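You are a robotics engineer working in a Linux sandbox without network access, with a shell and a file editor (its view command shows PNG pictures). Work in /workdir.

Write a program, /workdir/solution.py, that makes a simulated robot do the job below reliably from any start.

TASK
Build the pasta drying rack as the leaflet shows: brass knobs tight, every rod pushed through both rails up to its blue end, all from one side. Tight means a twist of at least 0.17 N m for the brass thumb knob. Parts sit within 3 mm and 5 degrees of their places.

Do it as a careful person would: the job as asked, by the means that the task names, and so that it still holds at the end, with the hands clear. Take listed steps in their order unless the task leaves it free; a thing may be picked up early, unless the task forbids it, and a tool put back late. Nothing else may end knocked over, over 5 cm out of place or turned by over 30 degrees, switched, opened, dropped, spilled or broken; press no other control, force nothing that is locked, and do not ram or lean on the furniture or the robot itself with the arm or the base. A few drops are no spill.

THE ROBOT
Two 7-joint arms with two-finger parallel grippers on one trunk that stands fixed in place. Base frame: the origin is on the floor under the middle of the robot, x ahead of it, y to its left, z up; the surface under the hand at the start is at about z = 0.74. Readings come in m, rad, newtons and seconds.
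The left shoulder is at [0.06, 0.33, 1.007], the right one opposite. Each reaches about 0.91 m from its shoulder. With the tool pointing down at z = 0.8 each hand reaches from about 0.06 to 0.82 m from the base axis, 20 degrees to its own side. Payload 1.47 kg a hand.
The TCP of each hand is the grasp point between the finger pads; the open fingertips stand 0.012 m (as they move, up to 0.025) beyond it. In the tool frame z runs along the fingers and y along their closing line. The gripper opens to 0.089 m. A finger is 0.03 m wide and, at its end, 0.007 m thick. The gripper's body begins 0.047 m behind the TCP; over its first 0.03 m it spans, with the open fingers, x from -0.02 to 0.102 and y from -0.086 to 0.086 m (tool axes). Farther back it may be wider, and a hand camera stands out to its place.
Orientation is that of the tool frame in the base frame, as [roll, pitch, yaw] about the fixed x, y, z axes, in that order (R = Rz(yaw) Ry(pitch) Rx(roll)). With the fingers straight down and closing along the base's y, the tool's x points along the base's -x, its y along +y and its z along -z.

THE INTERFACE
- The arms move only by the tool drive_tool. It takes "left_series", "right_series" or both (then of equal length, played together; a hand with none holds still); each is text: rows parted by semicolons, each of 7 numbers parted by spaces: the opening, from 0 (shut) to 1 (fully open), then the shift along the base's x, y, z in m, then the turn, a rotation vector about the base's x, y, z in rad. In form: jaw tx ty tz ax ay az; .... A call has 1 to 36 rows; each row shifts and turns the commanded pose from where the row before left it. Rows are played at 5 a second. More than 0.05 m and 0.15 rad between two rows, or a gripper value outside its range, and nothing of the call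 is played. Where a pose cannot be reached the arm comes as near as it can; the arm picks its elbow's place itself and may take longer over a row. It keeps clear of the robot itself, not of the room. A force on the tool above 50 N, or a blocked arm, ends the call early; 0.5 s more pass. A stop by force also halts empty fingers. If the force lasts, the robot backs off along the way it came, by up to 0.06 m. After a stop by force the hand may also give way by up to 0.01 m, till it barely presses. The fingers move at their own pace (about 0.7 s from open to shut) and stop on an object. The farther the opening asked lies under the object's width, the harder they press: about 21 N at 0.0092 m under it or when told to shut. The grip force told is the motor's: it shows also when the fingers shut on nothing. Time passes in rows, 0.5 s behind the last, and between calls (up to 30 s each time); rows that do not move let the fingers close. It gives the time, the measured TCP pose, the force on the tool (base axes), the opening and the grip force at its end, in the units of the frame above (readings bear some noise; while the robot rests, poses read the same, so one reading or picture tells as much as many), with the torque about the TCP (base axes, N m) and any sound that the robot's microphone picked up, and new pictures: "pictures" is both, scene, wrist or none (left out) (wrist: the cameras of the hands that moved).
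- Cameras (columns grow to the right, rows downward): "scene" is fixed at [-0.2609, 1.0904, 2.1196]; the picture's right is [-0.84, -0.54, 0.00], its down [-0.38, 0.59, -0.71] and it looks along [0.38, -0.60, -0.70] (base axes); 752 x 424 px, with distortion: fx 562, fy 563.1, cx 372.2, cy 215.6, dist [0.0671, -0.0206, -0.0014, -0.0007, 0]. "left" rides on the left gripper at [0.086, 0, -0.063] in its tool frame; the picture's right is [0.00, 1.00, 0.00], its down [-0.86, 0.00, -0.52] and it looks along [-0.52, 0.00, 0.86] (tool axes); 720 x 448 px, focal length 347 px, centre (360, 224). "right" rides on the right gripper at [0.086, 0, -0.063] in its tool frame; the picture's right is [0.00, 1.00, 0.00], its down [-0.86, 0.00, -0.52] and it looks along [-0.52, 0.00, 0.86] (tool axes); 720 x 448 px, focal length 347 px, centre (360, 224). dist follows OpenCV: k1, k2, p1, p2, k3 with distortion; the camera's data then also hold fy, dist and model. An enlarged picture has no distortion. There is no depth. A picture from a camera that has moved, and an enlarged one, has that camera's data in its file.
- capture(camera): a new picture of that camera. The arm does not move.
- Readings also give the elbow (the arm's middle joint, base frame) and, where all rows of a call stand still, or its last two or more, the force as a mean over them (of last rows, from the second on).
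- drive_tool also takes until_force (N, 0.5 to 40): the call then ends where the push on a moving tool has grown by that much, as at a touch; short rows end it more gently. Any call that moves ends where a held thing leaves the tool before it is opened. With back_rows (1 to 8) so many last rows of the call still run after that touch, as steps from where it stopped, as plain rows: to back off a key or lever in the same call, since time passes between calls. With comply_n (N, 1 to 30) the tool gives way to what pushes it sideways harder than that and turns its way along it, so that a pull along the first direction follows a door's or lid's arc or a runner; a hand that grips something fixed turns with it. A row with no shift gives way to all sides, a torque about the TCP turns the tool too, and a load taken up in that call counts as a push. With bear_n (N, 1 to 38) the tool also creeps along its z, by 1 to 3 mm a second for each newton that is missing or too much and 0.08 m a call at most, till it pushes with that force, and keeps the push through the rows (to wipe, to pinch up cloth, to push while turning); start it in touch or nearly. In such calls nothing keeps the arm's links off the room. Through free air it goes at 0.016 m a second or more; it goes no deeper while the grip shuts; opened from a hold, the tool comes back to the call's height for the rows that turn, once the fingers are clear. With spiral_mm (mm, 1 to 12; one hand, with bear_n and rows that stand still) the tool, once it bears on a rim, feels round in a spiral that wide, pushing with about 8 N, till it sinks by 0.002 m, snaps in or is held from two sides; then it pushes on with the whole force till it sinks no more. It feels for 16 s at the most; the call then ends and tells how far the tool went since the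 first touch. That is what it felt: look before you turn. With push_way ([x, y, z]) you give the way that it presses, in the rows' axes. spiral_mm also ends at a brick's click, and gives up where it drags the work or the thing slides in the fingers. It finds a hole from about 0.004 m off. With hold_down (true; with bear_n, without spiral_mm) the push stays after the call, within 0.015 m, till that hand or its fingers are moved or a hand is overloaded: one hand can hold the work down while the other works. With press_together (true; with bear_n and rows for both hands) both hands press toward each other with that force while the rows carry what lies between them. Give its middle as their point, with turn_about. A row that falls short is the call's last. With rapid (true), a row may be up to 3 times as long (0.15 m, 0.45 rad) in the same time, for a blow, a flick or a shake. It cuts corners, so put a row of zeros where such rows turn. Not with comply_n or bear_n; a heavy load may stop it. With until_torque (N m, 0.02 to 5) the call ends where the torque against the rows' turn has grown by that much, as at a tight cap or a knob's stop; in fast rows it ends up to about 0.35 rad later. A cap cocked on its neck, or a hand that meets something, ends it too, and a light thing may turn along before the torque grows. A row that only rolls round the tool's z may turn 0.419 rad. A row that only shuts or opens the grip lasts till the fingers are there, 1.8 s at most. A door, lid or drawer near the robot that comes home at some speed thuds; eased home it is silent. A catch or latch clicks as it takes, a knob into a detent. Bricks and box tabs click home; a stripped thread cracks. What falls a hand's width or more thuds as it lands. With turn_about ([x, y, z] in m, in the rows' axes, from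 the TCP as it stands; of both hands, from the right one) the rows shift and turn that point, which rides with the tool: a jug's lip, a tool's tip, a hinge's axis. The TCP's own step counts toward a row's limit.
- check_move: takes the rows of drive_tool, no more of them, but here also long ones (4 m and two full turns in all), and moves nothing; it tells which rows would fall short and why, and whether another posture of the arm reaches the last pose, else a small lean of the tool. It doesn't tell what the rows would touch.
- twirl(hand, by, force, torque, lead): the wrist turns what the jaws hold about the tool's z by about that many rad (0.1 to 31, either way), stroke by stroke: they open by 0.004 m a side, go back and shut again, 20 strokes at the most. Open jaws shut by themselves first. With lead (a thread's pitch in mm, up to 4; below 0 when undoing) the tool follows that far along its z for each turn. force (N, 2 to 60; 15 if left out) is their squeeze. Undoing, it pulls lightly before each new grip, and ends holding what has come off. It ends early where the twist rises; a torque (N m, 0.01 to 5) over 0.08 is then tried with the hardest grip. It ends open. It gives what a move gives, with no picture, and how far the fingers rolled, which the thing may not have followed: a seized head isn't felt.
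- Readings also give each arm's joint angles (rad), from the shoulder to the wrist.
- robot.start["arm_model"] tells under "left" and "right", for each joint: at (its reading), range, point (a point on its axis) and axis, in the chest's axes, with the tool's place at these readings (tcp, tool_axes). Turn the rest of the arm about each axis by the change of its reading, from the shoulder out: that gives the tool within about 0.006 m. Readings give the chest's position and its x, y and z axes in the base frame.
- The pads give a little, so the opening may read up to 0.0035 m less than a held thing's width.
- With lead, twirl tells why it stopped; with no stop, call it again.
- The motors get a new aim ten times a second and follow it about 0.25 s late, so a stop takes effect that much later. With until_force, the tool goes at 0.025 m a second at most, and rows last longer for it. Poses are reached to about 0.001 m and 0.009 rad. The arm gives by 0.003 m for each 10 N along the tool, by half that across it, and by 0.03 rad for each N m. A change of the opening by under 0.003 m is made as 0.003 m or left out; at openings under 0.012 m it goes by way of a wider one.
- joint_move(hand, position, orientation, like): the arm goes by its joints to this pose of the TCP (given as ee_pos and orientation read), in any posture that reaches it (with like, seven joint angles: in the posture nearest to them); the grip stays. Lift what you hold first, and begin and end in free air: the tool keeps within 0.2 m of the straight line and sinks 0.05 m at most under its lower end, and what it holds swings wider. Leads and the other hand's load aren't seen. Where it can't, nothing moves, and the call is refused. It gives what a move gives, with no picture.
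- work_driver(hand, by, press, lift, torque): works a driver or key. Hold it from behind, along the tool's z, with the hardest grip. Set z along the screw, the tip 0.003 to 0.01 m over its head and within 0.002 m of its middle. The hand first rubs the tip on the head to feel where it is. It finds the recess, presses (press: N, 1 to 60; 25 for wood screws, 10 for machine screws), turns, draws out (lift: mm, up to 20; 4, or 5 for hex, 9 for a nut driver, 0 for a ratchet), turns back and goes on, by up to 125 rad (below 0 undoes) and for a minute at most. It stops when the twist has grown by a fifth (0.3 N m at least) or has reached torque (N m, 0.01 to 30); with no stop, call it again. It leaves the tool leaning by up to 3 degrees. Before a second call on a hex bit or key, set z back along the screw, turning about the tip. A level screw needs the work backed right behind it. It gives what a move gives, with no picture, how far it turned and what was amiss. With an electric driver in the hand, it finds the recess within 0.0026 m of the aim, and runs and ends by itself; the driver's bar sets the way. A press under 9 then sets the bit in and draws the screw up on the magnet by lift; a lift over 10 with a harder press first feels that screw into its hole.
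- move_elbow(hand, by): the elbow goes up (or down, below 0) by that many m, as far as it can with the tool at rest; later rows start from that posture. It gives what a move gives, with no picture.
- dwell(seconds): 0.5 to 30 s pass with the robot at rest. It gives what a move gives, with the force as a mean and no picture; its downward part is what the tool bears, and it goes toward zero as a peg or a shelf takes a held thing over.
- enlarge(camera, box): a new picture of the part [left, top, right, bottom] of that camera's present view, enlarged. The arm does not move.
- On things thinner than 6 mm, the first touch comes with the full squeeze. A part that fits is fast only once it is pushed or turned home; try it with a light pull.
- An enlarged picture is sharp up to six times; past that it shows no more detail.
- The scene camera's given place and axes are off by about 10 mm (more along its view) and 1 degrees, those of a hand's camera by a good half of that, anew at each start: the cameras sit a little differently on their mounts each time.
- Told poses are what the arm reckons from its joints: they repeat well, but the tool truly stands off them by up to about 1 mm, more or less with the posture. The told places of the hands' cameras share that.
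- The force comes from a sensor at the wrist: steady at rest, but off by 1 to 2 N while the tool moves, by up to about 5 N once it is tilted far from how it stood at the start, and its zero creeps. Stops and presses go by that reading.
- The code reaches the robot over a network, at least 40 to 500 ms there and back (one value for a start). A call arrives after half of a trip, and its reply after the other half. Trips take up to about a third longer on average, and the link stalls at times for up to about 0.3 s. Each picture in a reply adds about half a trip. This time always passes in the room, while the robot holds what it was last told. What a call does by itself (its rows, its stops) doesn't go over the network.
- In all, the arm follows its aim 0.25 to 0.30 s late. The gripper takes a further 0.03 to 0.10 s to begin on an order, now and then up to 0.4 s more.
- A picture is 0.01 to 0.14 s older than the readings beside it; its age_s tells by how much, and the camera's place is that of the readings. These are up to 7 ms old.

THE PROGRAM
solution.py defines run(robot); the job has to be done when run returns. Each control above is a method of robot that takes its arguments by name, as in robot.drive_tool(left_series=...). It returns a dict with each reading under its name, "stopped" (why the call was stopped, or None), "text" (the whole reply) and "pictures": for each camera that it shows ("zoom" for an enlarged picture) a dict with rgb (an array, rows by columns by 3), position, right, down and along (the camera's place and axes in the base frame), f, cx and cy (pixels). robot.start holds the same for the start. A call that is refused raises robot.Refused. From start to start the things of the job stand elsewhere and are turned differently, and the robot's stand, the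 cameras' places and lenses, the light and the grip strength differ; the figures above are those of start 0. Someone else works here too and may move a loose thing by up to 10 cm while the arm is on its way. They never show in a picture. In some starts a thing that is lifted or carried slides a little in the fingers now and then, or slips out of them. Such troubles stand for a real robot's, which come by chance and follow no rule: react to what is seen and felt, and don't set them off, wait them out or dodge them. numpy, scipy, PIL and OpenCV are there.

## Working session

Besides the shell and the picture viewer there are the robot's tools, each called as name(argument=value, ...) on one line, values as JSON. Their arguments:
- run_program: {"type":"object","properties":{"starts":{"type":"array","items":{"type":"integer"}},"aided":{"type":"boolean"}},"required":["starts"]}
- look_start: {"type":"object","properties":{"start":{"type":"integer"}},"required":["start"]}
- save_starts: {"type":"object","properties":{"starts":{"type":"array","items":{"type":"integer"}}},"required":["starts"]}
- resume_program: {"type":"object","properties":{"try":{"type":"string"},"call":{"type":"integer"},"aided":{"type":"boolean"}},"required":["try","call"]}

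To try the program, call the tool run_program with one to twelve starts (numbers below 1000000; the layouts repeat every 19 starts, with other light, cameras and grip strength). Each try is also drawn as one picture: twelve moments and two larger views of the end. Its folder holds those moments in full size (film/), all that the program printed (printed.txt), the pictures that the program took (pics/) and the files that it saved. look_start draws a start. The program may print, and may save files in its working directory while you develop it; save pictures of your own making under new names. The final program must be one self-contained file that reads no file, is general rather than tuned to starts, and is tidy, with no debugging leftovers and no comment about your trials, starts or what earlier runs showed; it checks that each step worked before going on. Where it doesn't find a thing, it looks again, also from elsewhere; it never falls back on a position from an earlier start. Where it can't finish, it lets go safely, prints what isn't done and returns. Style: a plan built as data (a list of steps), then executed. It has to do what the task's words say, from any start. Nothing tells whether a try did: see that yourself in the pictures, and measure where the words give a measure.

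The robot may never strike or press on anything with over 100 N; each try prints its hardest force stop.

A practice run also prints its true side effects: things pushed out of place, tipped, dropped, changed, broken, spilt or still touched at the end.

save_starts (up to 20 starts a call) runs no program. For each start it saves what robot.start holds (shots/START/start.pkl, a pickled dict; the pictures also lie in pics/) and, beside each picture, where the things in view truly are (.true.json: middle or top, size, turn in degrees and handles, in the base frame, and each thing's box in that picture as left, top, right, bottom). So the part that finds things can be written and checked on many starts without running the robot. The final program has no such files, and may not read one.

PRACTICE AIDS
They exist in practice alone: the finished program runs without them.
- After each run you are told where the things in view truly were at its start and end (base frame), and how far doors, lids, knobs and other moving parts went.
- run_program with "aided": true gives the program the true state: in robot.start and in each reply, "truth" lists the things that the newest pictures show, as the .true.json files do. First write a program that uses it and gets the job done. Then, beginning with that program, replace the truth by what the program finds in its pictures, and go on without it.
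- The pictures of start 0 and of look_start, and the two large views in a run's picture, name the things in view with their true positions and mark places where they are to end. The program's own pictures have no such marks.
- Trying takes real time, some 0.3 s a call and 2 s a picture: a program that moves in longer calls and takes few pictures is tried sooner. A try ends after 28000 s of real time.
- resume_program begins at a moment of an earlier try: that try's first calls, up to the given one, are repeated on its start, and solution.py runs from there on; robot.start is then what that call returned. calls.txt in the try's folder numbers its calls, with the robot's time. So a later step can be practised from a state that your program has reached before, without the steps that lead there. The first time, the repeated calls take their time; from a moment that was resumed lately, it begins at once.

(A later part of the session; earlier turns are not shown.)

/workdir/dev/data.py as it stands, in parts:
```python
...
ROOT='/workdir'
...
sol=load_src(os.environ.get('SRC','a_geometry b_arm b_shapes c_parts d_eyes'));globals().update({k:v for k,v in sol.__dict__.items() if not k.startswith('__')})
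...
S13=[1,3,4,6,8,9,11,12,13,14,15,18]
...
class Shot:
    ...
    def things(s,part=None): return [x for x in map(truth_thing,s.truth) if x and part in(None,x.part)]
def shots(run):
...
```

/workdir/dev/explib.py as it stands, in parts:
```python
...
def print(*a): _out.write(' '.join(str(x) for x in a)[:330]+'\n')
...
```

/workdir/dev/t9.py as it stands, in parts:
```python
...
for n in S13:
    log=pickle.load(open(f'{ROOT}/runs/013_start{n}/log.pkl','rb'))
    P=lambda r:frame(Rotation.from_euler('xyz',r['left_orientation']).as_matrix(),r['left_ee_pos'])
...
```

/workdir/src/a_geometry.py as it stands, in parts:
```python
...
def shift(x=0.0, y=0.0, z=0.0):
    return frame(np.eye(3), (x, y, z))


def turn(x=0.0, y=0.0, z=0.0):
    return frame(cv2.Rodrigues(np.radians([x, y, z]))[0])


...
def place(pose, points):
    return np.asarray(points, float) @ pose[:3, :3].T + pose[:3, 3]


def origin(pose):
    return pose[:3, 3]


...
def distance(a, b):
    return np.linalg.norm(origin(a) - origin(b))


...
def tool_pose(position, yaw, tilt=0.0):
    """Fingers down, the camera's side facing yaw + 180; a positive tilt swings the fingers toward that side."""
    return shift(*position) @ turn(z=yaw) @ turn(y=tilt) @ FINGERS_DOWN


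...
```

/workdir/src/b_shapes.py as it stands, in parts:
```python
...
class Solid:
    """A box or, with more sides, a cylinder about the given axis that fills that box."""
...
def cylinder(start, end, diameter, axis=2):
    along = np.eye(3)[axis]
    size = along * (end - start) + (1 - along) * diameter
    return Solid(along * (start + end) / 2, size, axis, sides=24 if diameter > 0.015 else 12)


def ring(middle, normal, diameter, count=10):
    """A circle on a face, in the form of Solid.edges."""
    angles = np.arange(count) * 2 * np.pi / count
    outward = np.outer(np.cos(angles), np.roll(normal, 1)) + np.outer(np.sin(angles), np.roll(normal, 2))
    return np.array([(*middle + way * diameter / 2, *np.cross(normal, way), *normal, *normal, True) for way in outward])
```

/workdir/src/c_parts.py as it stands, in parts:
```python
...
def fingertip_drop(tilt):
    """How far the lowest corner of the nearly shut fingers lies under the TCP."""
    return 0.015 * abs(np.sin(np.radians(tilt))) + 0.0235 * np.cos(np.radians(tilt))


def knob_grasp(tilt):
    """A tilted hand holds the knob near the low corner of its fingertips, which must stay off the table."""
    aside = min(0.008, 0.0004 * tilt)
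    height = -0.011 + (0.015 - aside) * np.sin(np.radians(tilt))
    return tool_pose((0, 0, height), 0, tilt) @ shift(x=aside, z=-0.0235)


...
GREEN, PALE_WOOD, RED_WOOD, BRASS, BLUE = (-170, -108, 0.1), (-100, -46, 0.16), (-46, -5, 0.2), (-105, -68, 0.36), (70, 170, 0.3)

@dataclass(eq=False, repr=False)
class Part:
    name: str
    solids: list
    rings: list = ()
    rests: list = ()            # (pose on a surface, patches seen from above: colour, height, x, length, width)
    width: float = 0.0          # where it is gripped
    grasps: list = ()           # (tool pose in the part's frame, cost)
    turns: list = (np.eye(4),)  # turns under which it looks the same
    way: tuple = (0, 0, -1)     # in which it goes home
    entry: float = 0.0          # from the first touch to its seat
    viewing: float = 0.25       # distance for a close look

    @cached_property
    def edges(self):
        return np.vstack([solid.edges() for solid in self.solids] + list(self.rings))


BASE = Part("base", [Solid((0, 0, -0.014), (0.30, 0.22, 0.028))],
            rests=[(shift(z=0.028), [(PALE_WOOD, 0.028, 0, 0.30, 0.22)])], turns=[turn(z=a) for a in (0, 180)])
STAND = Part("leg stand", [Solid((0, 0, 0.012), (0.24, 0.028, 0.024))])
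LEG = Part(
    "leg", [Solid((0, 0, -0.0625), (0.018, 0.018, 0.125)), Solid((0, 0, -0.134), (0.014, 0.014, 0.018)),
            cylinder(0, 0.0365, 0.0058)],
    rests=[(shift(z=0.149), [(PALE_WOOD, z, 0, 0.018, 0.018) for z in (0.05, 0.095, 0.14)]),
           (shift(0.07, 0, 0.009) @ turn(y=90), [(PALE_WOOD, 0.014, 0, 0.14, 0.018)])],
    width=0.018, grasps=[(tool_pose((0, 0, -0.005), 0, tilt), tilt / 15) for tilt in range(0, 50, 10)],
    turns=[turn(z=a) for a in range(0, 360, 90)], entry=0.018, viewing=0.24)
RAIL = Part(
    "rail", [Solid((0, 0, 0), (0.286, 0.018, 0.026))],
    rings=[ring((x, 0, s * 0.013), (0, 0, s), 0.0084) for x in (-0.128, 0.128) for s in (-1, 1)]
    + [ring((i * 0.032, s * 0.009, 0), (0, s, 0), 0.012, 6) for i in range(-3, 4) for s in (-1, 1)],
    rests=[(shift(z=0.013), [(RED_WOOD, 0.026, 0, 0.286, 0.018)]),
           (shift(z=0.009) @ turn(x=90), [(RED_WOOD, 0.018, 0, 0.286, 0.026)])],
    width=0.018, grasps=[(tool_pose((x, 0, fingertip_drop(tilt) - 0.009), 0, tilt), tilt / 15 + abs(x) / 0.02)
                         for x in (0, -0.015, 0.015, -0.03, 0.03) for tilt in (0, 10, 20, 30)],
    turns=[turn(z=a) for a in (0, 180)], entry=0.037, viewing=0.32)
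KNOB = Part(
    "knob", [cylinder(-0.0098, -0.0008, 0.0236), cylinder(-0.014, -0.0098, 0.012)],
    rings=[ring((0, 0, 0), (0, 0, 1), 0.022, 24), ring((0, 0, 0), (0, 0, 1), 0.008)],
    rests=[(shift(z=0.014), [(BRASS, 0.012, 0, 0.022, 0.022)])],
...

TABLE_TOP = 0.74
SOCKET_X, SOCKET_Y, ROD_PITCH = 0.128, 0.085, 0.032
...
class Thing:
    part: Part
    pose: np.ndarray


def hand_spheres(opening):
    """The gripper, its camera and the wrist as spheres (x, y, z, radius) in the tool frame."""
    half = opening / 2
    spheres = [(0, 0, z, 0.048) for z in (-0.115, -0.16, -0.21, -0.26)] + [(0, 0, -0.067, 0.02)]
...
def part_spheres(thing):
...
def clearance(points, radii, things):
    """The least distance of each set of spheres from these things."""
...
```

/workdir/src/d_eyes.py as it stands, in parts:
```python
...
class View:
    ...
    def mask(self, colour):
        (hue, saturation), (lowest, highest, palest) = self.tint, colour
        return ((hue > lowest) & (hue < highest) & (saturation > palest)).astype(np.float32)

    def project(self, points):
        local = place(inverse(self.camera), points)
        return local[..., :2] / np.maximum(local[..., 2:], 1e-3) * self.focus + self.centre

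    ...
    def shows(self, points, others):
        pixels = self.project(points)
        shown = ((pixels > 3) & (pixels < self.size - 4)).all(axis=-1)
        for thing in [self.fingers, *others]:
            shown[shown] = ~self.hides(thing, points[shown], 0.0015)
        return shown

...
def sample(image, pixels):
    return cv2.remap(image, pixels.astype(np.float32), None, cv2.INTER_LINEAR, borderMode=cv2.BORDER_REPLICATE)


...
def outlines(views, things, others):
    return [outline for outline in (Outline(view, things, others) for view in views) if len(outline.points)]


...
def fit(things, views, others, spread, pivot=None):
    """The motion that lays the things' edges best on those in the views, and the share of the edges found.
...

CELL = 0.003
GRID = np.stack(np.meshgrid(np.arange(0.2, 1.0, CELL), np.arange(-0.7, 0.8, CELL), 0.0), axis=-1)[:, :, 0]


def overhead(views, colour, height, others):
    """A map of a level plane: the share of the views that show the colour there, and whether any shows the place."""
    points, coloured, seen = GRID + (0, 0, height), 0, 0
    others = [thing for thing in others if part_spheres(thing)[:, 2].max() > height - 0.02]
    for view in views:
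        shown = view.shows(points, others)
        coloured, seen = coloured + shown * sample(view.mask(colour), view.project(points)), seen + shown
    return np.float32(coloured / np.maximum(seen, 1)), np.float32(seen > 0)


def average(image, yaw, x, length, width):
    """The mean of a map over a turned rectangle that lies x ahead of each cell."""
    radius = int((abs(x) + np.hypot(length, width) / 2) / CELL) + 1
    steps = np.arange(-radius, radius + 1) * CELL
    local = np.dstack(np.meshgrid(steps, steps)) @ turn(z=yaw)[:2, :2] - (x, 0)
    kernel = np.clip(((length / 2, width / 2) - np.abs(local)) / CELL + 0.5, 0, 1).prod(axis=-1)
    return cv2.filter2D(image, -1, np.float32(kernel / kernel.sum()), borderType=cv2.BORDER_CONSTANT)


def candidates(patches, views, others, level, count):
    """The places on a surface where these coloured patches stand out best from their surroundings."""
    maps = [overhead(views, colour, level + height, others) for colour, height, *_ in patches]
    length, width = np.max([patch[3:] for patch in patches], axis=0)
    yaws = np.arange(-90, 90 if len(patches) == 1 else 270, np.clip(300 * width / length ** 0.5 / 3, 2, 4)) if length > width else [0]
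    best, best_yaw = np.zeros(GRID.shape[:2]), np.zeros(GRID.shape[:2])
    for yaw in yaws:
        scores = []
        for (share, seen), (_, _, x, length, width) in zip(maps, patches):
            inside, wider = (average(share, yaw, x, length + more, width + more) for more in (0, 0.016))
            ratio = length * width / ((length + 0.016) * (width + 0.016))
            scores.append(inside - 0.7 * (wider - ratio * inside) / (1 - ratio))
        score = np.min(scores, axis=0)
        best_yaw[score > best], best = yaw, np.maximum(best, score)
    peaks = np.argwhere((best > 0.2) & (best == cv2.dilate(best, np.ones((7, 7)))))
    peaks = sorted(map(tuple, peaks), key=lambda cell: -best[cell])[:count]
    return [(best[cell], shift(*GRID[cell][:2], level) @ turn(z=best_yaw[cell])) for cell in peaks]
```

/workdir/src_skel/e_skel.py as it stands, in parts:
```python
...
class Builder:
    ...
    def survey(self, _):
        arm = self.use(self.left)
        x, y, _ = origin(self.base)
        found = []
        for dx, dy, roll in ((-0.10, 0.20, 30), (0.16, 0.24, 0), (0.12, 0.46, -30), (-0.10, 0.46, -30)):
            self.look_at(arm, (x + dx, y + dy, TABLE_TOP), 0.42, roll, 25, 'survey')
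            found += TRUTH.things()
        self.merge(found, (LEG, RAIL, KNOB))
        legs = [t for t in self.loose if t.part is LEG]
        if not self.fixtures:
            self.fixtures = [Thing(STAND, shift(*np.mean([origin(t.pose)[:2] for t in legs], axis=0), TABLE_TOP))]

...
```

```bash
cd /workdir && python3 - <<'E'
s=open('src/d_eyes.py').read()
a=s.index('CELL = 0.003')
s=s[:a]+'''CELL = 0.003
GRID = np.stack(np.meshgrid(np.arange(0.2, 1.0, CELL), np.arange(-0.7, 0.8, CELL), 0.0), axis=-1)[:, :, 0]
RESTING = (4, 4, 1.2, 0.3, 0.3, 2)      # how far a thing on a surface may be from where it was taken to be


def overhead(views, colour, height, level, others):
    """A map of a level plane: the share of the views that show the colour there, leaving out known things."""
    points, coloured, seen = GRID + (0, 0, level + height), 0, 0.2
    for view in views:
        eye = origin(view.camera)
        shown = view.shows(eye + (points - eye) * (eye[2] - level - 0.01) / (eye[2] - level - height), others)
        coloured, seen = coloured + shown * sample(view.mask(colour), view.project(points)), seen + shown
    return np.float32(coloured / seen)


def stands_out(image, yaw, x, length, width):
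    """How far a turned rectangle, x ahead of each cell of a map, exceeds its surroundings."""
    radius = int((abs(x) + np.hypot(length, width) / 2 + 0.012) / CELL)
    steps = np.arange(-radius, radius + 1) * CELL
    beyond = np.abs(np.dstack(np.meshgrid(steps, steps)) @ turn(z=yaw)[:2, :2] - (x, 0)) - (length / 2, width / 2)
    inside, wider = (np.clip((more - beyond) / CELL + 0.5, 0, 1).prod(axis=-1) for more in (0, 0.008))
    kernel = inside / inside.sum() - 0.7 * (wider - inside) / (wider - inside).sum()
    return cv2.filter2D(image, -1, np.float32(kernel), borderType=cv2.BORDER_CONSTANT)


def spots(patches, views, others, level, count):
    """The places on a surface where these coloured patches stand out best, with their scores."""
    maps = [overhead(views, colour, height, level, others) for colour, height, *_ in patches]
    oblong = any(length > width for *_, length, width in patches)
    best, best_yaw = np.zeros((2, *GRID.shape[:2]))
    for yaw in np.arange(-90, 270 if len(patches) > 1 else 90, 2.5) if oblong else [0]:
        score = np.min([stands_out(image, yaw, *patch[2:]) for image, patch in zip(maps, patches)], axis=0)
        best_yaw[score > best], best = yaw, np.maximum(best, score)
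    peaks = np.argwhere((best > 0.25) & (best == cv2.dilate(best, np.ones((9, 9)))))
    peaks = sorted(map(tuple, peaks), key=lambda cell: -best[cell])[:count]
    return [(best[cell], shift(*GRID[cell][:2], level) @ turn(z=best_yaw[cell])) for cell in peaks]


def overlaps(thing, others):
    spheres = part_spheres(thing)
    spheres = spheres[spheres[:, 3] == thing.part.solids[0].half.min()]
    return clearance(spheres[:, :3], spheres[:, 3], others) < -0.004


def find(part, rests, views, others, count, level=TABLE_TOP):
    """Up to count things of that kind, resting in one of these ways: spotted by colour, confirmed by their edges."""
    rated = []
    for patches, poses in rests:
        for (score, spot), pose in product(spots(patches, views, others, level, 2 * count + 1), poses):
            thing = Thing(part, spot @ pose)
            lines = outlines(views, [thing], others)
            if lines and not overlaps(thing, others):
                lines = sorted(lines, key=lambda line: -line.scale.sum())[:2]
                motions, shares = zip(*(fit([thing], [line.view], others, RESTING) for line in lines))
                rated.append((score + np.mean(shares), Thing(part, motions[np.argmax(shares)] @ thing.pose)))
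    found = []
    for rating, thing in sorted(rated, key=lambda pair: -pair[0]):
        if rating > 1.0 and not overlaps(thing, found):
            found.append(thing)
    return found[:count]
'''
open('src/d_eyes.py','w').write(s)
s=open('src/c_parts.py').read()
a=s.index('@dataclass(eq=False, repr=False)\nclass Part:'); b=s.index('TABLE_TOP = 0.74')
new='''@dataclass(eq=False, repr=False)
class Part:
    name: str
    solids: list
    rings: list = ()
    count: int = 1
    rests: list = ()            # (patches seen from above: colour, height, x, length, width; poses that look so)
    grasps: list = ()           # (tool pose in the part's frame, cost)
    turns: list = ()            # turns under which it looks the same
    way: tuple = (0, 0, -1)     # in which it goes home
    entry: float = 0.0          # from the first touch to its seat
    hover: float = 0.0          # from where it is lined up to the first touch
    push: float = 0.0           # force, in newtons, that ends the way home
    slide: tuple = ()           # how it may shift in the fingers: level and down in mm, and its pitch

    @cached_property
    def edges(self):
        return np.vstack([solid.edges() for solid in self.solids] + list(self.rings))


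BASE = Part("base", [Solid((0, 0, -0.014), (0.30, 0.22, 0.028))],
            rests=[([(PALE_WOOD, 0.028, 0, 0.30, 0.22)], [shift(z=0.028)])])
STAND = Part("leg stand", [Solid((0, 0, 0.012), (0.24, 0.028, 0.024))])
LEG = Part(
    "leg", [Solid((0, 0, -0.0625), (0.018, 0.018, 0.125)), Solid((0, 0, -0.134), (0.014, 0.014, 0.018)),
            cylinder(0, 0.0365, 0.0058)], count=4,
    rests=[([(PALE_WOOD, z, 0, 0.018, 0.018) for z in (0.05, 0.095, 0.14)], [shift(z=0.149)]),
           ([(PALE_WOOD, 0.014, 0, 0.14, 0.018)], [turn(z=a) @ shift(0.07, 0, 0.009) @ turn(y=90) for a in (0, 180)])],
    grasps=[(tool_pose((0, 0, -0.005), 0, tilt), tilt / 15) for tilt in range(0, 50, 10)],
    turns=[turn(z=a) for a in range(0, 360, 90)], entry=0.018, hover=0.04, push=7, slide=(1, 10, 2))
RAIL = Part(
    "rail", [Solid((0, 0, 0), (0.286, 0.018, 0.026))], count=2,
    rings=[ring((x, 0, s * 0.013), (0, 0, s), 0.0084) for x in (-0.128, 0.128) for s in (-1, 1)]
    + [ring((i * 0.032, s * 0.009, 0), (0, s, 0), 0.012, 6) for i in range(-3, 4) for s in (-1, 1)],
    rests=[([(RED_WOOD, 0.026, 0, 0.286, 0.018)], [shift(z=0.013)]),
           ([(RED_WOOD, 0.018, 0, 0.286, 0.026)], [shift(z=0.009) @ turn(x=90)])],
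    grasps=[(tool_pose((x, 0, fingertip_drop(tilt) - 0.009), 0, tilt), tilt / 15 + abs(x) / 0.02)
            for x in (0, -0.015, 0.015, -0.03, 0.03) for tilt in (0, 10, 20, 30)],
    turns=[turn(z=a) for a in (0, 180)], entry=0.037, hover=0.035, push=5, slide=(0.5, 5, 3))
KNOB = Part(
    "knob", [cylinder(-0.0098, -0.0008, 0.0238), cylinder(-0.014, -0.0098, 0.012)], count=4,
    rings=[ring((0, 0, 0), (0, 0, 1), 0.0223, 24), ring((0, 0, 0), (0, 0, 1), 0.008)],
    rests=[([(BRASS, 0.012, 0, 0.022, 0.022)], [shift(z=0.014)])],
    grasps=[(knob_grasp(tilt), tilt / 10) for tilt in range(0, 50, 10)],
    turns=[turn(z=a) for a in range(0, 360, 15)], entry=0.0055, hover=0.02, push=4, slide=(0.7, 4, 4))
ROD = Part(
    "rod", [cylinder(0, 0.206, 0.01, axis=0), cylinder(-0.017, 0, 0.016, axis=0), cylinder(0.206, 0.212, 0.006, axis=0)],
    count=7,
    rests=[([(BLUE, z, -0.0085, 0.017, 0.016), (PALE_WOOD, z, 0.106, 0.212, 0.01)], [shift(z=z) @ turn(y=dip)])
           for z, dip in ((0.019, 0), (0.008, 0.8))],
    grasps=[(tool_pose((-0.0245, 0, height), 0, -25), cost) for height, cost in ((0.0156, 0), (0.0225, 3))],
    turns=[turn(x=a) for a in (-15, 0, 15)], way=(1, 0, 0), entry=0.212, hover=0.02, push=4, slide=(1, 3, 4))

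'''
s=s[:a]+new+s[b:]
s=s.replace('''    pose: np.ndarray

''','''    pose: np.ndarray

    def middle(self):
        return place(self.pose, self.part.solids[0].middle)

''',1)
open('src/c_parts.py','w').write(s)
E
cat > dev/t_det.py <<'E'
from data import *
import time
real=sol.fit
for n in map(int,sys.argv[1:]) if sys.argv[1:] else S13:
    S,arms=shots(f'013_start{n}')
    for s in S[:2]: s.view().tint
    first=next(i for i,s in enumerate(S) if s.tag=='survey')
    ss=S[2:7]+S[first:first+4];V=[s.view() for s in ss];others=ss[0].things(BASE)
    for p in (LEG,RAIL,KNOB,ROD):
        T=[t for s in S[:first+4] for t in s.things(p)];t0=time.time();out=[]
        src=open(ROOT+'/src/d_eyes.py').read();src=src[src.index('def find('):].replace('    found = []','    find.rated=rated;found=[]');exec(src,sol.__dict__)
        F=sol.find(p,p.rests,V,others,p.count)
        rated=sorted(sol.find.rated,key=lambda p:-p[0])
        print(n,p.name,round(time.time()-t0,1),len(F),' '.join(f'{r:.2f}/{min(distance(x.pose,t.pose) for x in T)*1e3:.0f}'+('*' if t in F else '') for r,t in rated if t in F or not overlaps(t,F) and r>.7),'| 2nd',max([round(r,2) for r,t in rated if t not in F and overlaps(t,F)],default=0))
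        others+=F
        if p is LEG: others.append(Thing(STAND,shift(*np.mean([origin(l.pose)[:2] for l in F],0),.74)))
E
cd dev; python3 t_det.py 1 3 4 6 8 9 & cd /workdir/dev; python3 t_det.py 11 12 13 14 15 18 > /tmp/o2; wait; cat /tmp/o2
```

```text
1 leg 8.7 4 1.29/3* 1.23/3* 1.21/1* 1.20/3* 1.05/674 1.05/664 1.04/729 1.02/732 1.01/758 1.01/800 1.00/803 1.00/624 1.00/590 0.99/659 0.99/737 0.99/596 0.98/763 0.98/673 0.98/624 0.97/794 0.96/597 0.95/798 | 2nd 0
1 rail 8.8 2 1.61/1* 1.53/2* 0.84/370 0.83/370 0.79/372 | 2nd 1.06
1 knob 2.0 4 1.35/341* 1.33/2* 1.28/174* 1.12/4* | 2nd 0
1 rod 21.8 7 1.39/18* 1.36/4* 1.35/2* 1.33/3* 1.31/5* 1.28/4* 1.28/17* 1.25/3 1.21/4 1.19/17 1.18/16 1.17/19 1.13/19 1.13/16 | 2nd 0
3 leg 8.1 4 1.39/2* 1.33/2* 1.30/2* 1.29/2* 1.08/590 1.07/727 1.07/795 1.07/755 1.06/663 1.05/625 1.05/797 1.04/589 1.03/739 1.02/657 1.00/590 1.00/662 0.99/591 0.98/623 0.98/726 0.95/764 0.95/800 0.89/733 | 2nd 0
3 rail 8.6 2 1.50/3* 1.50/1* 0.81/251 0.81/254 0.80/257 0.71/259 | 2nd 1.12
3 knob 2.7 4 1.49/200* 1.47/2* 1.45/137* 1.40/1* | 2nd 0
3 rod 20.2 7 1.35/15* 1.30/2* 1.30/4* 1.30/4* 1.28/6* 1.28/16* 1.25/2* 1.23/3 1.21/6 1.19/19 1.14/17 1.04/20 | 2nd 1.2
4 leg 8.4 4 1.30/1* 1.24/4* 1.23/3* 1.17/3* 1.10/759 1.10/666 1.09/794 1.07/725 1.04/765 1.03/730 1.02/733 1.01/633 1.00/773 1.00/597 1.00/632 0.98/630 0.98/795 0.97/593 0.96/595 0.94/662 0.93/599 0.92/738 | 2nd 0
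4 rail 8.8 2 1.59/2* 1.52/1* 0.90/383 0.88/384 0.87/537 0.85/399 0.83/386 0.82/398 | 2nd 1.08
4 knob 2.3 4 1.37/2* 1.35/283* 1.24/4* 1.20/125* | 2nd 0
4 rod 19.9 7 1.44/16* 1.42/4* 1.36/3* 1.34/4* 1.33/3* 1.32/4* 1.30/6* 1.27/14 1.22/20 1.21/19 1.21/33 1.17/4 1.13/16 | 2nd 1.16
6 leg 8.3 4 1.32/2* 1.31/2* 1.28/2* 1.26/1* 1.10/733 1.10/728 1.06/732 1.04/595 1.03/731 1.01/765 1.01/597 1.00/591 1.00/667 0.99/587 0.99/630 0.98/756 0.97/601 0.97/736 0.97/728 0.95/636 0.95/792 0.92/589 0.76/682 | 2nd 0
6 rail 8.0 2 1.59/2* 1.55/1* 0.83/415 0.80/414 0.80/415 0.71/414 | 2nd 0.98
6 knob 2.5 4 1.47/1* 1.41/1* 1.40/4* 1.26/1* | 2nd 0
6 rod 18.9 7 1.35/4* 1.32/3* 1.31/5* 1.26/5* 1.24/29* 1.23/4* 1.18/16* 1.16/3 1.13/19 1.12/18 1.08/17 1.06/19 1.03/19 0.98/4 0.96/29 0.95/28 | 2nd 0
8 leg 9.7 4 1.29/2* 1.22/2* 1.13/3* 1.13/3* 1.06/734 1.03/659 1.03/593 1.01/786 1.01/730 1.01/727 1.01/720 1.00/663 0.99/736 0.99/793 0.98/660 0.98/596 0.97/793 0.97/599 0.96/666 0.95/597 0.94/595 0.91/803 | 2nd 0
8 rail 8.2 2 1.56/2* 1.56/2* 0.83/383 0.83/520 0.82/520 0.79/512 0.79/511 0.75/517 | 2nd 1.13
8 knob 2.8 4 1.44/63* 1.36/2* 1.36/67* 1.34/1* | 2nd 0
8 rod 21.8 7 1.47/16* 1.43/3* 1.40/3* 1.39/4* 1.38/3* 1.36/22* 1.33/3* 1.33/19 1.32/5 1.31/5 1.31/19 1.29/16 1.22/19 1.19/16 | 2nd 0
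9 leg 9.7 4 1.33/2* 1.30/2* 1.20/2* 1.18/3* 0.99/595 0.98/726 0.97/592 0.95/734 0.95/727 0.94/731 0.94/802 0.94/730 0.93/668 0.92/644 0.92/774 0.90/652 0.90/595 0.89/729 0.89/777 0.88/596 0.85/608 0.85/592 | 2nd 0
9 rail 8.9 2 1.63/2* 1.50/3* 0.74/402 0.73/402 0.71/402 | 2nd 1.11
9 knob 2.6 3 1.19/3* 1.17/61* 1.15/1* 0.90/154 | 2nd 0
9 rod 22.1 7 1.31/6* 1.31/5* 1.30/3* 1.28/3* 1.22/4* 1.21/28* 1.19/19* 1.19/21 1.07/16 1.07/27 1.04/29 1.00/5 0.96/26 | 2nd 0
11 leg 9.4 4 1.38/2* 1.32/2* 1.31/3* 1.25/2* 1.11/673 1.05/592 1.04/765 1.04/731 1.01/630 1.00/679 1.00/793 1.00/799 0.99/740 0.97/665 0.97/737 0.96/794 0.95/805 0.95/596 0.95/662 0.95/597 0.93/728 0.87/594 | 2nd 0
11 rail 9.5 2 1.48/2* 1.45/1* 0.78/346 0.78/344 0.77/345 | 2nd 1.05
11 knob 3.3 4 1.48/2* 1.38/2* 1.36/64* 1.36/128* | 2nd 0
11 rod 23.5 7 1.32/16* 1.29/5* 1.22/18* 1.22/6* 1.21/4* 1.19/6* 1.16/7* 1.15/5 1.13/21 1.13/5 1.12/19 1.10/22 1.02/15 1.00/16 | 2nd 0
12 leg 9.6 4 1.27/2* 1.26/1* 1.17/2* 1.16/2* 1.07/660 1.06/724 1.06/727 1.05/787 0.97/812 0.97/736 0.97/621 0.96/596 0.96/679 0.95/731 0.95/667 0.94/799 0.94/764 0.94/592 0.94/677 0.93/590 0.90/805 0.90/604 | 2nd 0
12 rail 9.7 2 1.66/1* 1.58/1* 0.79/413 0.78/557 0.77/414 0.77/414 0.76/417 0.74/558 | 2nd 1.08
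12 knob 2.3 4 1.42/1* 1.35/176* 1.34/176* 1.20/2* | 2nd 0
12 rod 20.3 7 1.26/6* 1.23/41* 1.20/6* 1.18/7* 1.18/5* 1.17/29* 1.16/6* 1.11/17 1.10/21 1.08/18 1.06/15 1.05/30 1.04/21 | 2nd 0
13 leg 8.6 4 1.26/3* 1.25/2* 1.15/3* 1.13/4* 1.08/598 1.07/725 1.06/731 1.05/729 1.04/756 1.04/794 1.02/728 1.01/647 1.00/729 1.00/676 0.99/599 0.99/593 0.99/596 0.98/625 0.97/726 0.97/793 0.96/590 0.91/590 | 2nd 0
13 rail 9.4 2 1.59/2* 1.59/2* 0.82/411 0.81/415 0.81/423 0.81/423 0.73/556 0.71/559 | 2nd 1.06
13 knob 2.5 4 1.42/1* 1.36/2* 1.35/253* 1.27/109* | 2nd 0
13 rod 19.7 7 1.37/1* 1.33/2* 1.32/2* 1.30/1* 1.28/27* 1.22/3* 1.21/18* 1.21/2 1.12/19 1.11/36 1.11/22 1.11/18 1.09/15 1.00/21 | 2nd 0
14 leg 9.6 4 1.37/2* 1.27/2* 1.25/2* 1.21/3* 1.08/662 1.04/801 1.03/728 1.02/728 1.01/591 1.00/627 0.99/809 0.99/725 0.98/677 0.97/759 0.97/733 0.97/592 0.96/591 0.95/757 0.95/623 0.95/594 0.94/729 0.92/590 | 2nd 0
14 rail 9.2 2 1.54/2* 1.54/2* 0.82/396 0.77/396 0.76/393 | 2nd 1.05
14 knob 2.6 4 1.33/193* 1.33/194* 1.31/3* 1.25/2* | 2nd 0
14 rod 21.3 7 1.48/3* 1.48/16* 1.48/17* 1.41/3* 1.39/3* 1.37/3* 1.35/5* 1.34/17 1.33/3 1.30/5 1.22/18 1.19/17 1.13/16 | 2nd 1.24
15 leg 9.2 4 1.31/1* 1.31/2* 1.27/2* 1.26/3* 1.09/664 1.05/659 1.04/798 1.02/595 1.02/624 1.02/729 1.02/729 1.01/731 1.00/659 0.99/769 0.99/732 0.98/592 0.97/597 0.97/785 0.96/802 0.95/732 0.94/593 0.89/602 | 2nd 0
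15 rail 10.2 2 1.60/0* 1.58/2* 0.81/381 0.79/381 0.79/381 0.74/384 0.74/392 0.73/392 | 2nd 1.02
15 knob 3.5 4 1.43/240* 1.39/151* 1.39/4* 1.22/3* | 2nd 0
15 rod 20.9 7 1.36/17* 1.35/16* 1.34/1* 1.32/3* 1.32/2* 1.29/2* 1.26/3* 1.25/3 1.25/1 1.15/18 1.14/18 1.12/19 1.11/18 0.97/23 | 2nd 0
18 leg 11.0 4 1.31/1* 1.25/2* 1.21/2* 1.16/2* 1.15/777 1.10/634 1.08/739 1.07/594 1.03/793 1.02/755 1.01/733 0.99/626 0.98/733 0.98/733 0.97/658 0.97/666 0.95/606 0.94/603 0.94/729 0.94/796 0.93/590 0.92/592 | 2nd 0
18 rail 8.1 2 1.57/4* 1.54/3* 0.80/401 0.79/536 0.71/383 0.71/534 | 2nd 1.11
18 knob 3.0 4 1.46/2* 1.37/5* 1.27/2* 1.25/160* | 2nd 0
18 rod 17.7 7 1.25/44* 1.24/9* 1.24/8* 1.20/8* 1.19/7* 1.17/18* 1.16/20* 1.14/9 1.09/15 1.08/20 | 2nd 1.13
```

```bash
cd /workdir; ls; ls src dev; wc -l src/*; cat src/a_geometry.py src/b_arm.py
```

```text
dev
mont.py
pics
runs
shots
show.sh
solution.py
src
src_skel
start0
tab.py
dev:
cal0.py
cal1.py
data.py
e1.py
e2.py
e3.py
e4.py
e5.py
e6.py
e7.py
explib.py
fake.py
leaf.py
leaf2.py
meas.py
reach.py
t2.py
t3.py
t4.py
t5.py
t6.py
t7.py
t8.py
t9.py
t_cal.py
t_col.py
t_col2.py
t_det.py
t_lens.py
v0.py

src:
a_geometry.py
b_arm.py
b_shapes.py
c_parts.py
d_eyes.py
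d_eyes0.py
e_skel.py
z_dev0.py
   93 src/a_geometry.py
  159 src/b_arm.py
   53 src/b_shapes.py
  125 src/c_parts.py
  235 src/d_eyes.py
   14 src/d_eyes0.py
  319 src/e_skel.py
   59 src/z_dev0.py
 1057 total
"""Builds the pasta drying rack: legs, rails, brass knobs and rods, in the leaflet's order.

All poses are 4 x 4 matrices in the robot's base frame, lengths are in metres and angles in degrees.
"""
from dataclasses import dataclass
from functools import cached_property
from itertools import product

import cv2
import numpy as np
from scipy.optimize import least_squares
from scipy.spatial.transform import Rotation


# ---------------------------------------------------------------- poses

def frame(rotation, origin=(0, 0, 0)):
    pose = np.eye(4)
    pose[:3, :3], pose[:3, 3] = rotation, origin
    return pose


def shift(x=0.0, y=0.0, z=0.0):
    return frame(np.eye(3), (x, y, z))


def turn(x=0.0, y=0.0, z=0.0):
    return frame(cv2.Rodrigues(np.radians([x, y, z]))[0])


def nudge(six):
    """A small motion: a shift in millimetres and a rotation vector in degrees."""
    return shift(*np.asarray(six[:3]) / 1000) @ turn(*six[3:6])


def inverse(pose):
    return frame(pose[:3, :3].T, -pose[:3, :3].T @ pose[:3, 3])


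def place(pose, points):
    return np.asarray(points, float) @ pose[:3, :3].T + pose[:3, 3]


def origin(pose):
    return pose[:3, 3]


def heading(pose):
    return np.degrees(np.arctan2(pose[1, 0], pose[0, 0]))


def rotation_vector(pose):
    return Rotation.from_matrix(pose[:3, :3]).as_rotvec()


def distance(a, b):
    return np.linalg.norm(origin(a) - origin(b))


def angle(a, b):
    return np.degrees(np.linalg.norm(rotation_vector(inverse(a) @ b)))


def wrap(degrees):
    return (degrees + 180) % 360 - 180


def unit(vectors):
    return vectors / np.maximum(np.linalg.norm(vectors, axis=-1, keepdims=True), 1e-12)


def raised(pose, height):
    return shift(z=height - pose[2, 3]) @ pose


FINGERS_DOWN = turn(y=180)


def tool_pose(position, yaw, tilt=0.0):
    """Fingers down, the camera's side facing yaw + 180; a positive tilt swings the fingers toward that side."""
    return shift(*position) @ turn(z=yaw) @ turn(y=tilt) @ FINGERS_DOWN


def split_pose(pose):
    """A tool pose as position, lean from the vertical (a level rotation vector) and yaw."""
    axis = np.cross((0, 0, -1), pose[:3, 2])
    lean = unit(axis) * np.degrees(np.arctan2(np.linalg.norm(axis), -pose[2, 2]))
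    return origin(pose), lean, heading(turn(*-lean) @ pose @ FINGERS_DOWN)


class Mishap(Exception):
    """A step did not go as it should; the step is tried again."""


# ---------------------------------------------------------------- arms

FULL_OPENING = 0.0889
CAMERA_MOUNT = shift(0.086, 0, -0.063) @ turn(y=-31.2) @ turn(z=90)
WRIST_LENGTH, WRIST_OFFSET = 0.247, 0.076
EASY_STRETCH, GOOD_STRETCH, FULL_STRETCH = 0.60, 0.628, 0.643     # from the shoulder to the wrist
WORKING_POSTURE = [0.3, 0.0, 0.0, 1.8, 0.0, 1.5, 0.3]


class Arm:
    """One arm: keeps track of the commanded pose, turns poses into rows and takes pictures."""

    def __init__(self, robot, side):
        self.robot, self.side = robot, side
        self.sign = 1 if side == "left" else -1
        self.shoulder = np.array([0.06, 0.33 * self.sign, robot.start["chest position"][2]])
        self.reply = robot.start
        self.mount = CAMERA_MOUNT
        self.offsets = []
        self.first_view = self.view_from(robot.start["pictures"][side])
        self.aim = self.pose()
        self.opening = self.reading("finger_gap")
        self.load = None

    def reading(self, name):
        return np.array(self.reply[f"{self.side}_{name}"])

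    def pose(self):
        """The measured tool pose, freed of the readings' steady offset from the camera's data."""
        offset = np.median(self.offsets[-15:], axis=0)
        rotation = Rotation.from_rotvec(offset[3:]) * Rotation.from_euler("xyz", self.reading("orientation"))
        return frame(rotation.as_matrix(), self.reading("ee_pos") + offset[:3])

    def view_from(self, picture):
        view = View(picture, self)
        told = frame(Rotation.from_euler("xyz", self.reading("orientation")).as_matrix())
        self.offsets.append(np.r_[origin(view.tool) - self.reading("ee_pos"),
                                  rotation_vector(view.tool @ inverse(told))])
        return view

    # What the arm can reach.

    def bearing(self, position):
        x, y, _ = position - self.shoulder
        return np.degrees(np.arctan2(y, x))

    def roll(self, pose):
        """How far the last joint stands from the middle of its range."""
        position, _, yaw = split_pose(pose)
        return wrap(yaw - self.bearing(position) - 180)

    def wrist(self, pose):
        flange = place(pose, (0, 0, -WRIST_LENGTH))
        inward = self.shoulder - flange
        return flange + WRIST_OFFSET * unit(inward - (inward @ pose[:3, 2]) * pose[:3, 2])

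    def stretch(self, pose):
        return np.linalg.norm(self.wrist(pose) - self.shoulder)

    def effort(self, pose):
        stretch, roll = self.stretch(pose), abs(self.roll(pose))
        if stretch > FULL_STRETCH or roll > 150:
            return np.inf
        return (max(0, stretch - EASY_STRETCH) / 0.022) ** 2 + 0.5 * (roll / 90) ** 4

    def within_reach(self, pose):
        """The pose, drawn toward the shoulder as far as is needed."""
        for _ in range(100):
            if self.stretch(pose) <= GOOD_STRETCH:
                break
            pose = shift(*unit((self.shoulder - origin(pose)) * (1, 1, 0)) * 0.004) @ pose
        return pose

    # Moving.

    def between(self, start, goal, step=0.048):
        """Poses from start to goal, one a row, that keep the last joint within its range."""
        (p0, lean0, _), (p1, lean1, _) = split_pose(start), split_pose(goal)
        yaw0, yaw1 = (self.bearing(origin(end)) + 180 + self.roll(end) for end in (start, goal))
        swing = np.hypot(yaw1 - yaw0, np.linalg.norm(lean1 - lean0))
        count = int(max(np.linalg.norm(p1 - p0) / step, swing / 7.5)) + 1
        return [shift(*p0 + s * (p1 - p0)) @ turn(*lean0 + s * (lean1 - lean0))
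                @ tool_pose((0, 0, 0), yaw0 + s * (yaw1 - yaw0)) for s in np.arange(1, count + 1) / count]

    def take(self, reply, touch=False):
        """Takes in the reply to a move; tells whether an expected touch ended it."""
        self.reply = reply
        stopped = reply.get("stopped")
        if stopped or "out of reach" in reply["text"]:
            self.aim = self.pose()
        if self.load and self.reading("finger_gap") < self.load.part.width - 0.005 or "left the tool" in str(stopped):
            raise Mishap("the part slipped out of the fingers")
        if "out of reach" in reply["text"]:
            raise Mishap(f"the {self.side} hand can't reach its aim")
        if stopped and not touch:
            raise Mishap(f"the {self.side} hand was stopped: {stopped}")
        return bool(stopped)

    def play(self, poses, openings=None, pictures="none", **options):
        """Plays one row for each pose; tells whether a touch ended the move."""
        openings = openings or [self.opening] * len(poses)
        for first in range(0, len(poses), 36):
            rows = []
            for pose, self.opening in zip(poses[first:first + 36], openings[first:]):
                step = np.round(origin(pose) - origin(self.aim), 4)
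                twist = np.round(rotation_vector(pose @ inverse(self.aim)), 3)
                self.aim = frame((turn(*np.degrees(twist)) @ self.aim)[:3, :3], origin(self.aim) + step)
                rows.append(" ".join(f"{v:.4f}" for v in (min(1, self.opening / FULL_OPENING), *step, *twist)))
            options[f"{self.side}_series"] = "; ".join(rows)
            reply = self.robot.drive_tool(pictures=pictures if first + 36 >= len(poses) else "none", **options)
            if self.take(reply, touch="until_force" in options or "until_torque" in options):
                return True
        return False

    def go(self, *route, step=0.048):
        poses, start = [], self.aim
        for goal in route:
            poses += self.between(start, goal, step) + [goal]
            start = goal
        self.play(poses[:-1])

    def feel(self, goal, force):
        """Moves slowly to the goal; tells whether it met that force on the way."""
        return self.play(self.between(self.aim, goal, step=0.005), until_force=force)

    def set_fingers(self, opening):
        self.play([self.aim], [opening])

    def take_posture(self, pose):
        offset = np.median(self.offsets[-15:], axis=0)
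        rotation = Rotation.from_rotvec(-offset[3:]) * Rotation.from_matrix(pose[:3, :3])
        reply = self.robot.joint_move(hand=self.side, position=list(origin(pose) - offset[:3]),
                                      orientation=list(rotation.as_euler("xyz")), like=WORKING_POSTURE)
        self.aim = pose
        self.take(reply)

    # Looking.

    def look(self):
        self.play([self.aim] * 2, pictures="wrist")
        return self.view_from(self.reply["pictures"][self.side])

    def zoom(self, view, points, margin=12):
        """An enlarged picture of the part of the present view that shows these points."""
        pixels = view.project(points)
        size = np.array(view.rgb.shape[1::-1])
        half = np.maximum(np.ptp(pixels, axis=0) / 2 + margin, 40)
        middle = (pixels.min(axis=0) + pixels.max(axis=0)) / 2
        low, high = np.clip(middle - half, 0, size - 60), np.clip(middle + half, 60, size)
        reply = self.robot.enlarge(camera=self.side, box=[int(v) for v in (*low, *high)])
        return View(reply["pictures"]["zoom"], self)

    def viewpoint(self, target, reach, attitude, row=170):
        """The tool pose, turned like attitude, that shows the target from that far in that row of the picture."""
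        rotation = frame(attitude[:3, :3])
        seen_at = place(rotation @ self.mount, unit(np.array([0, row - 224, 347.0])) * reach)
        return self.within_reach(shift(*np.asarray(target) - seen_at) @ rotation)
```

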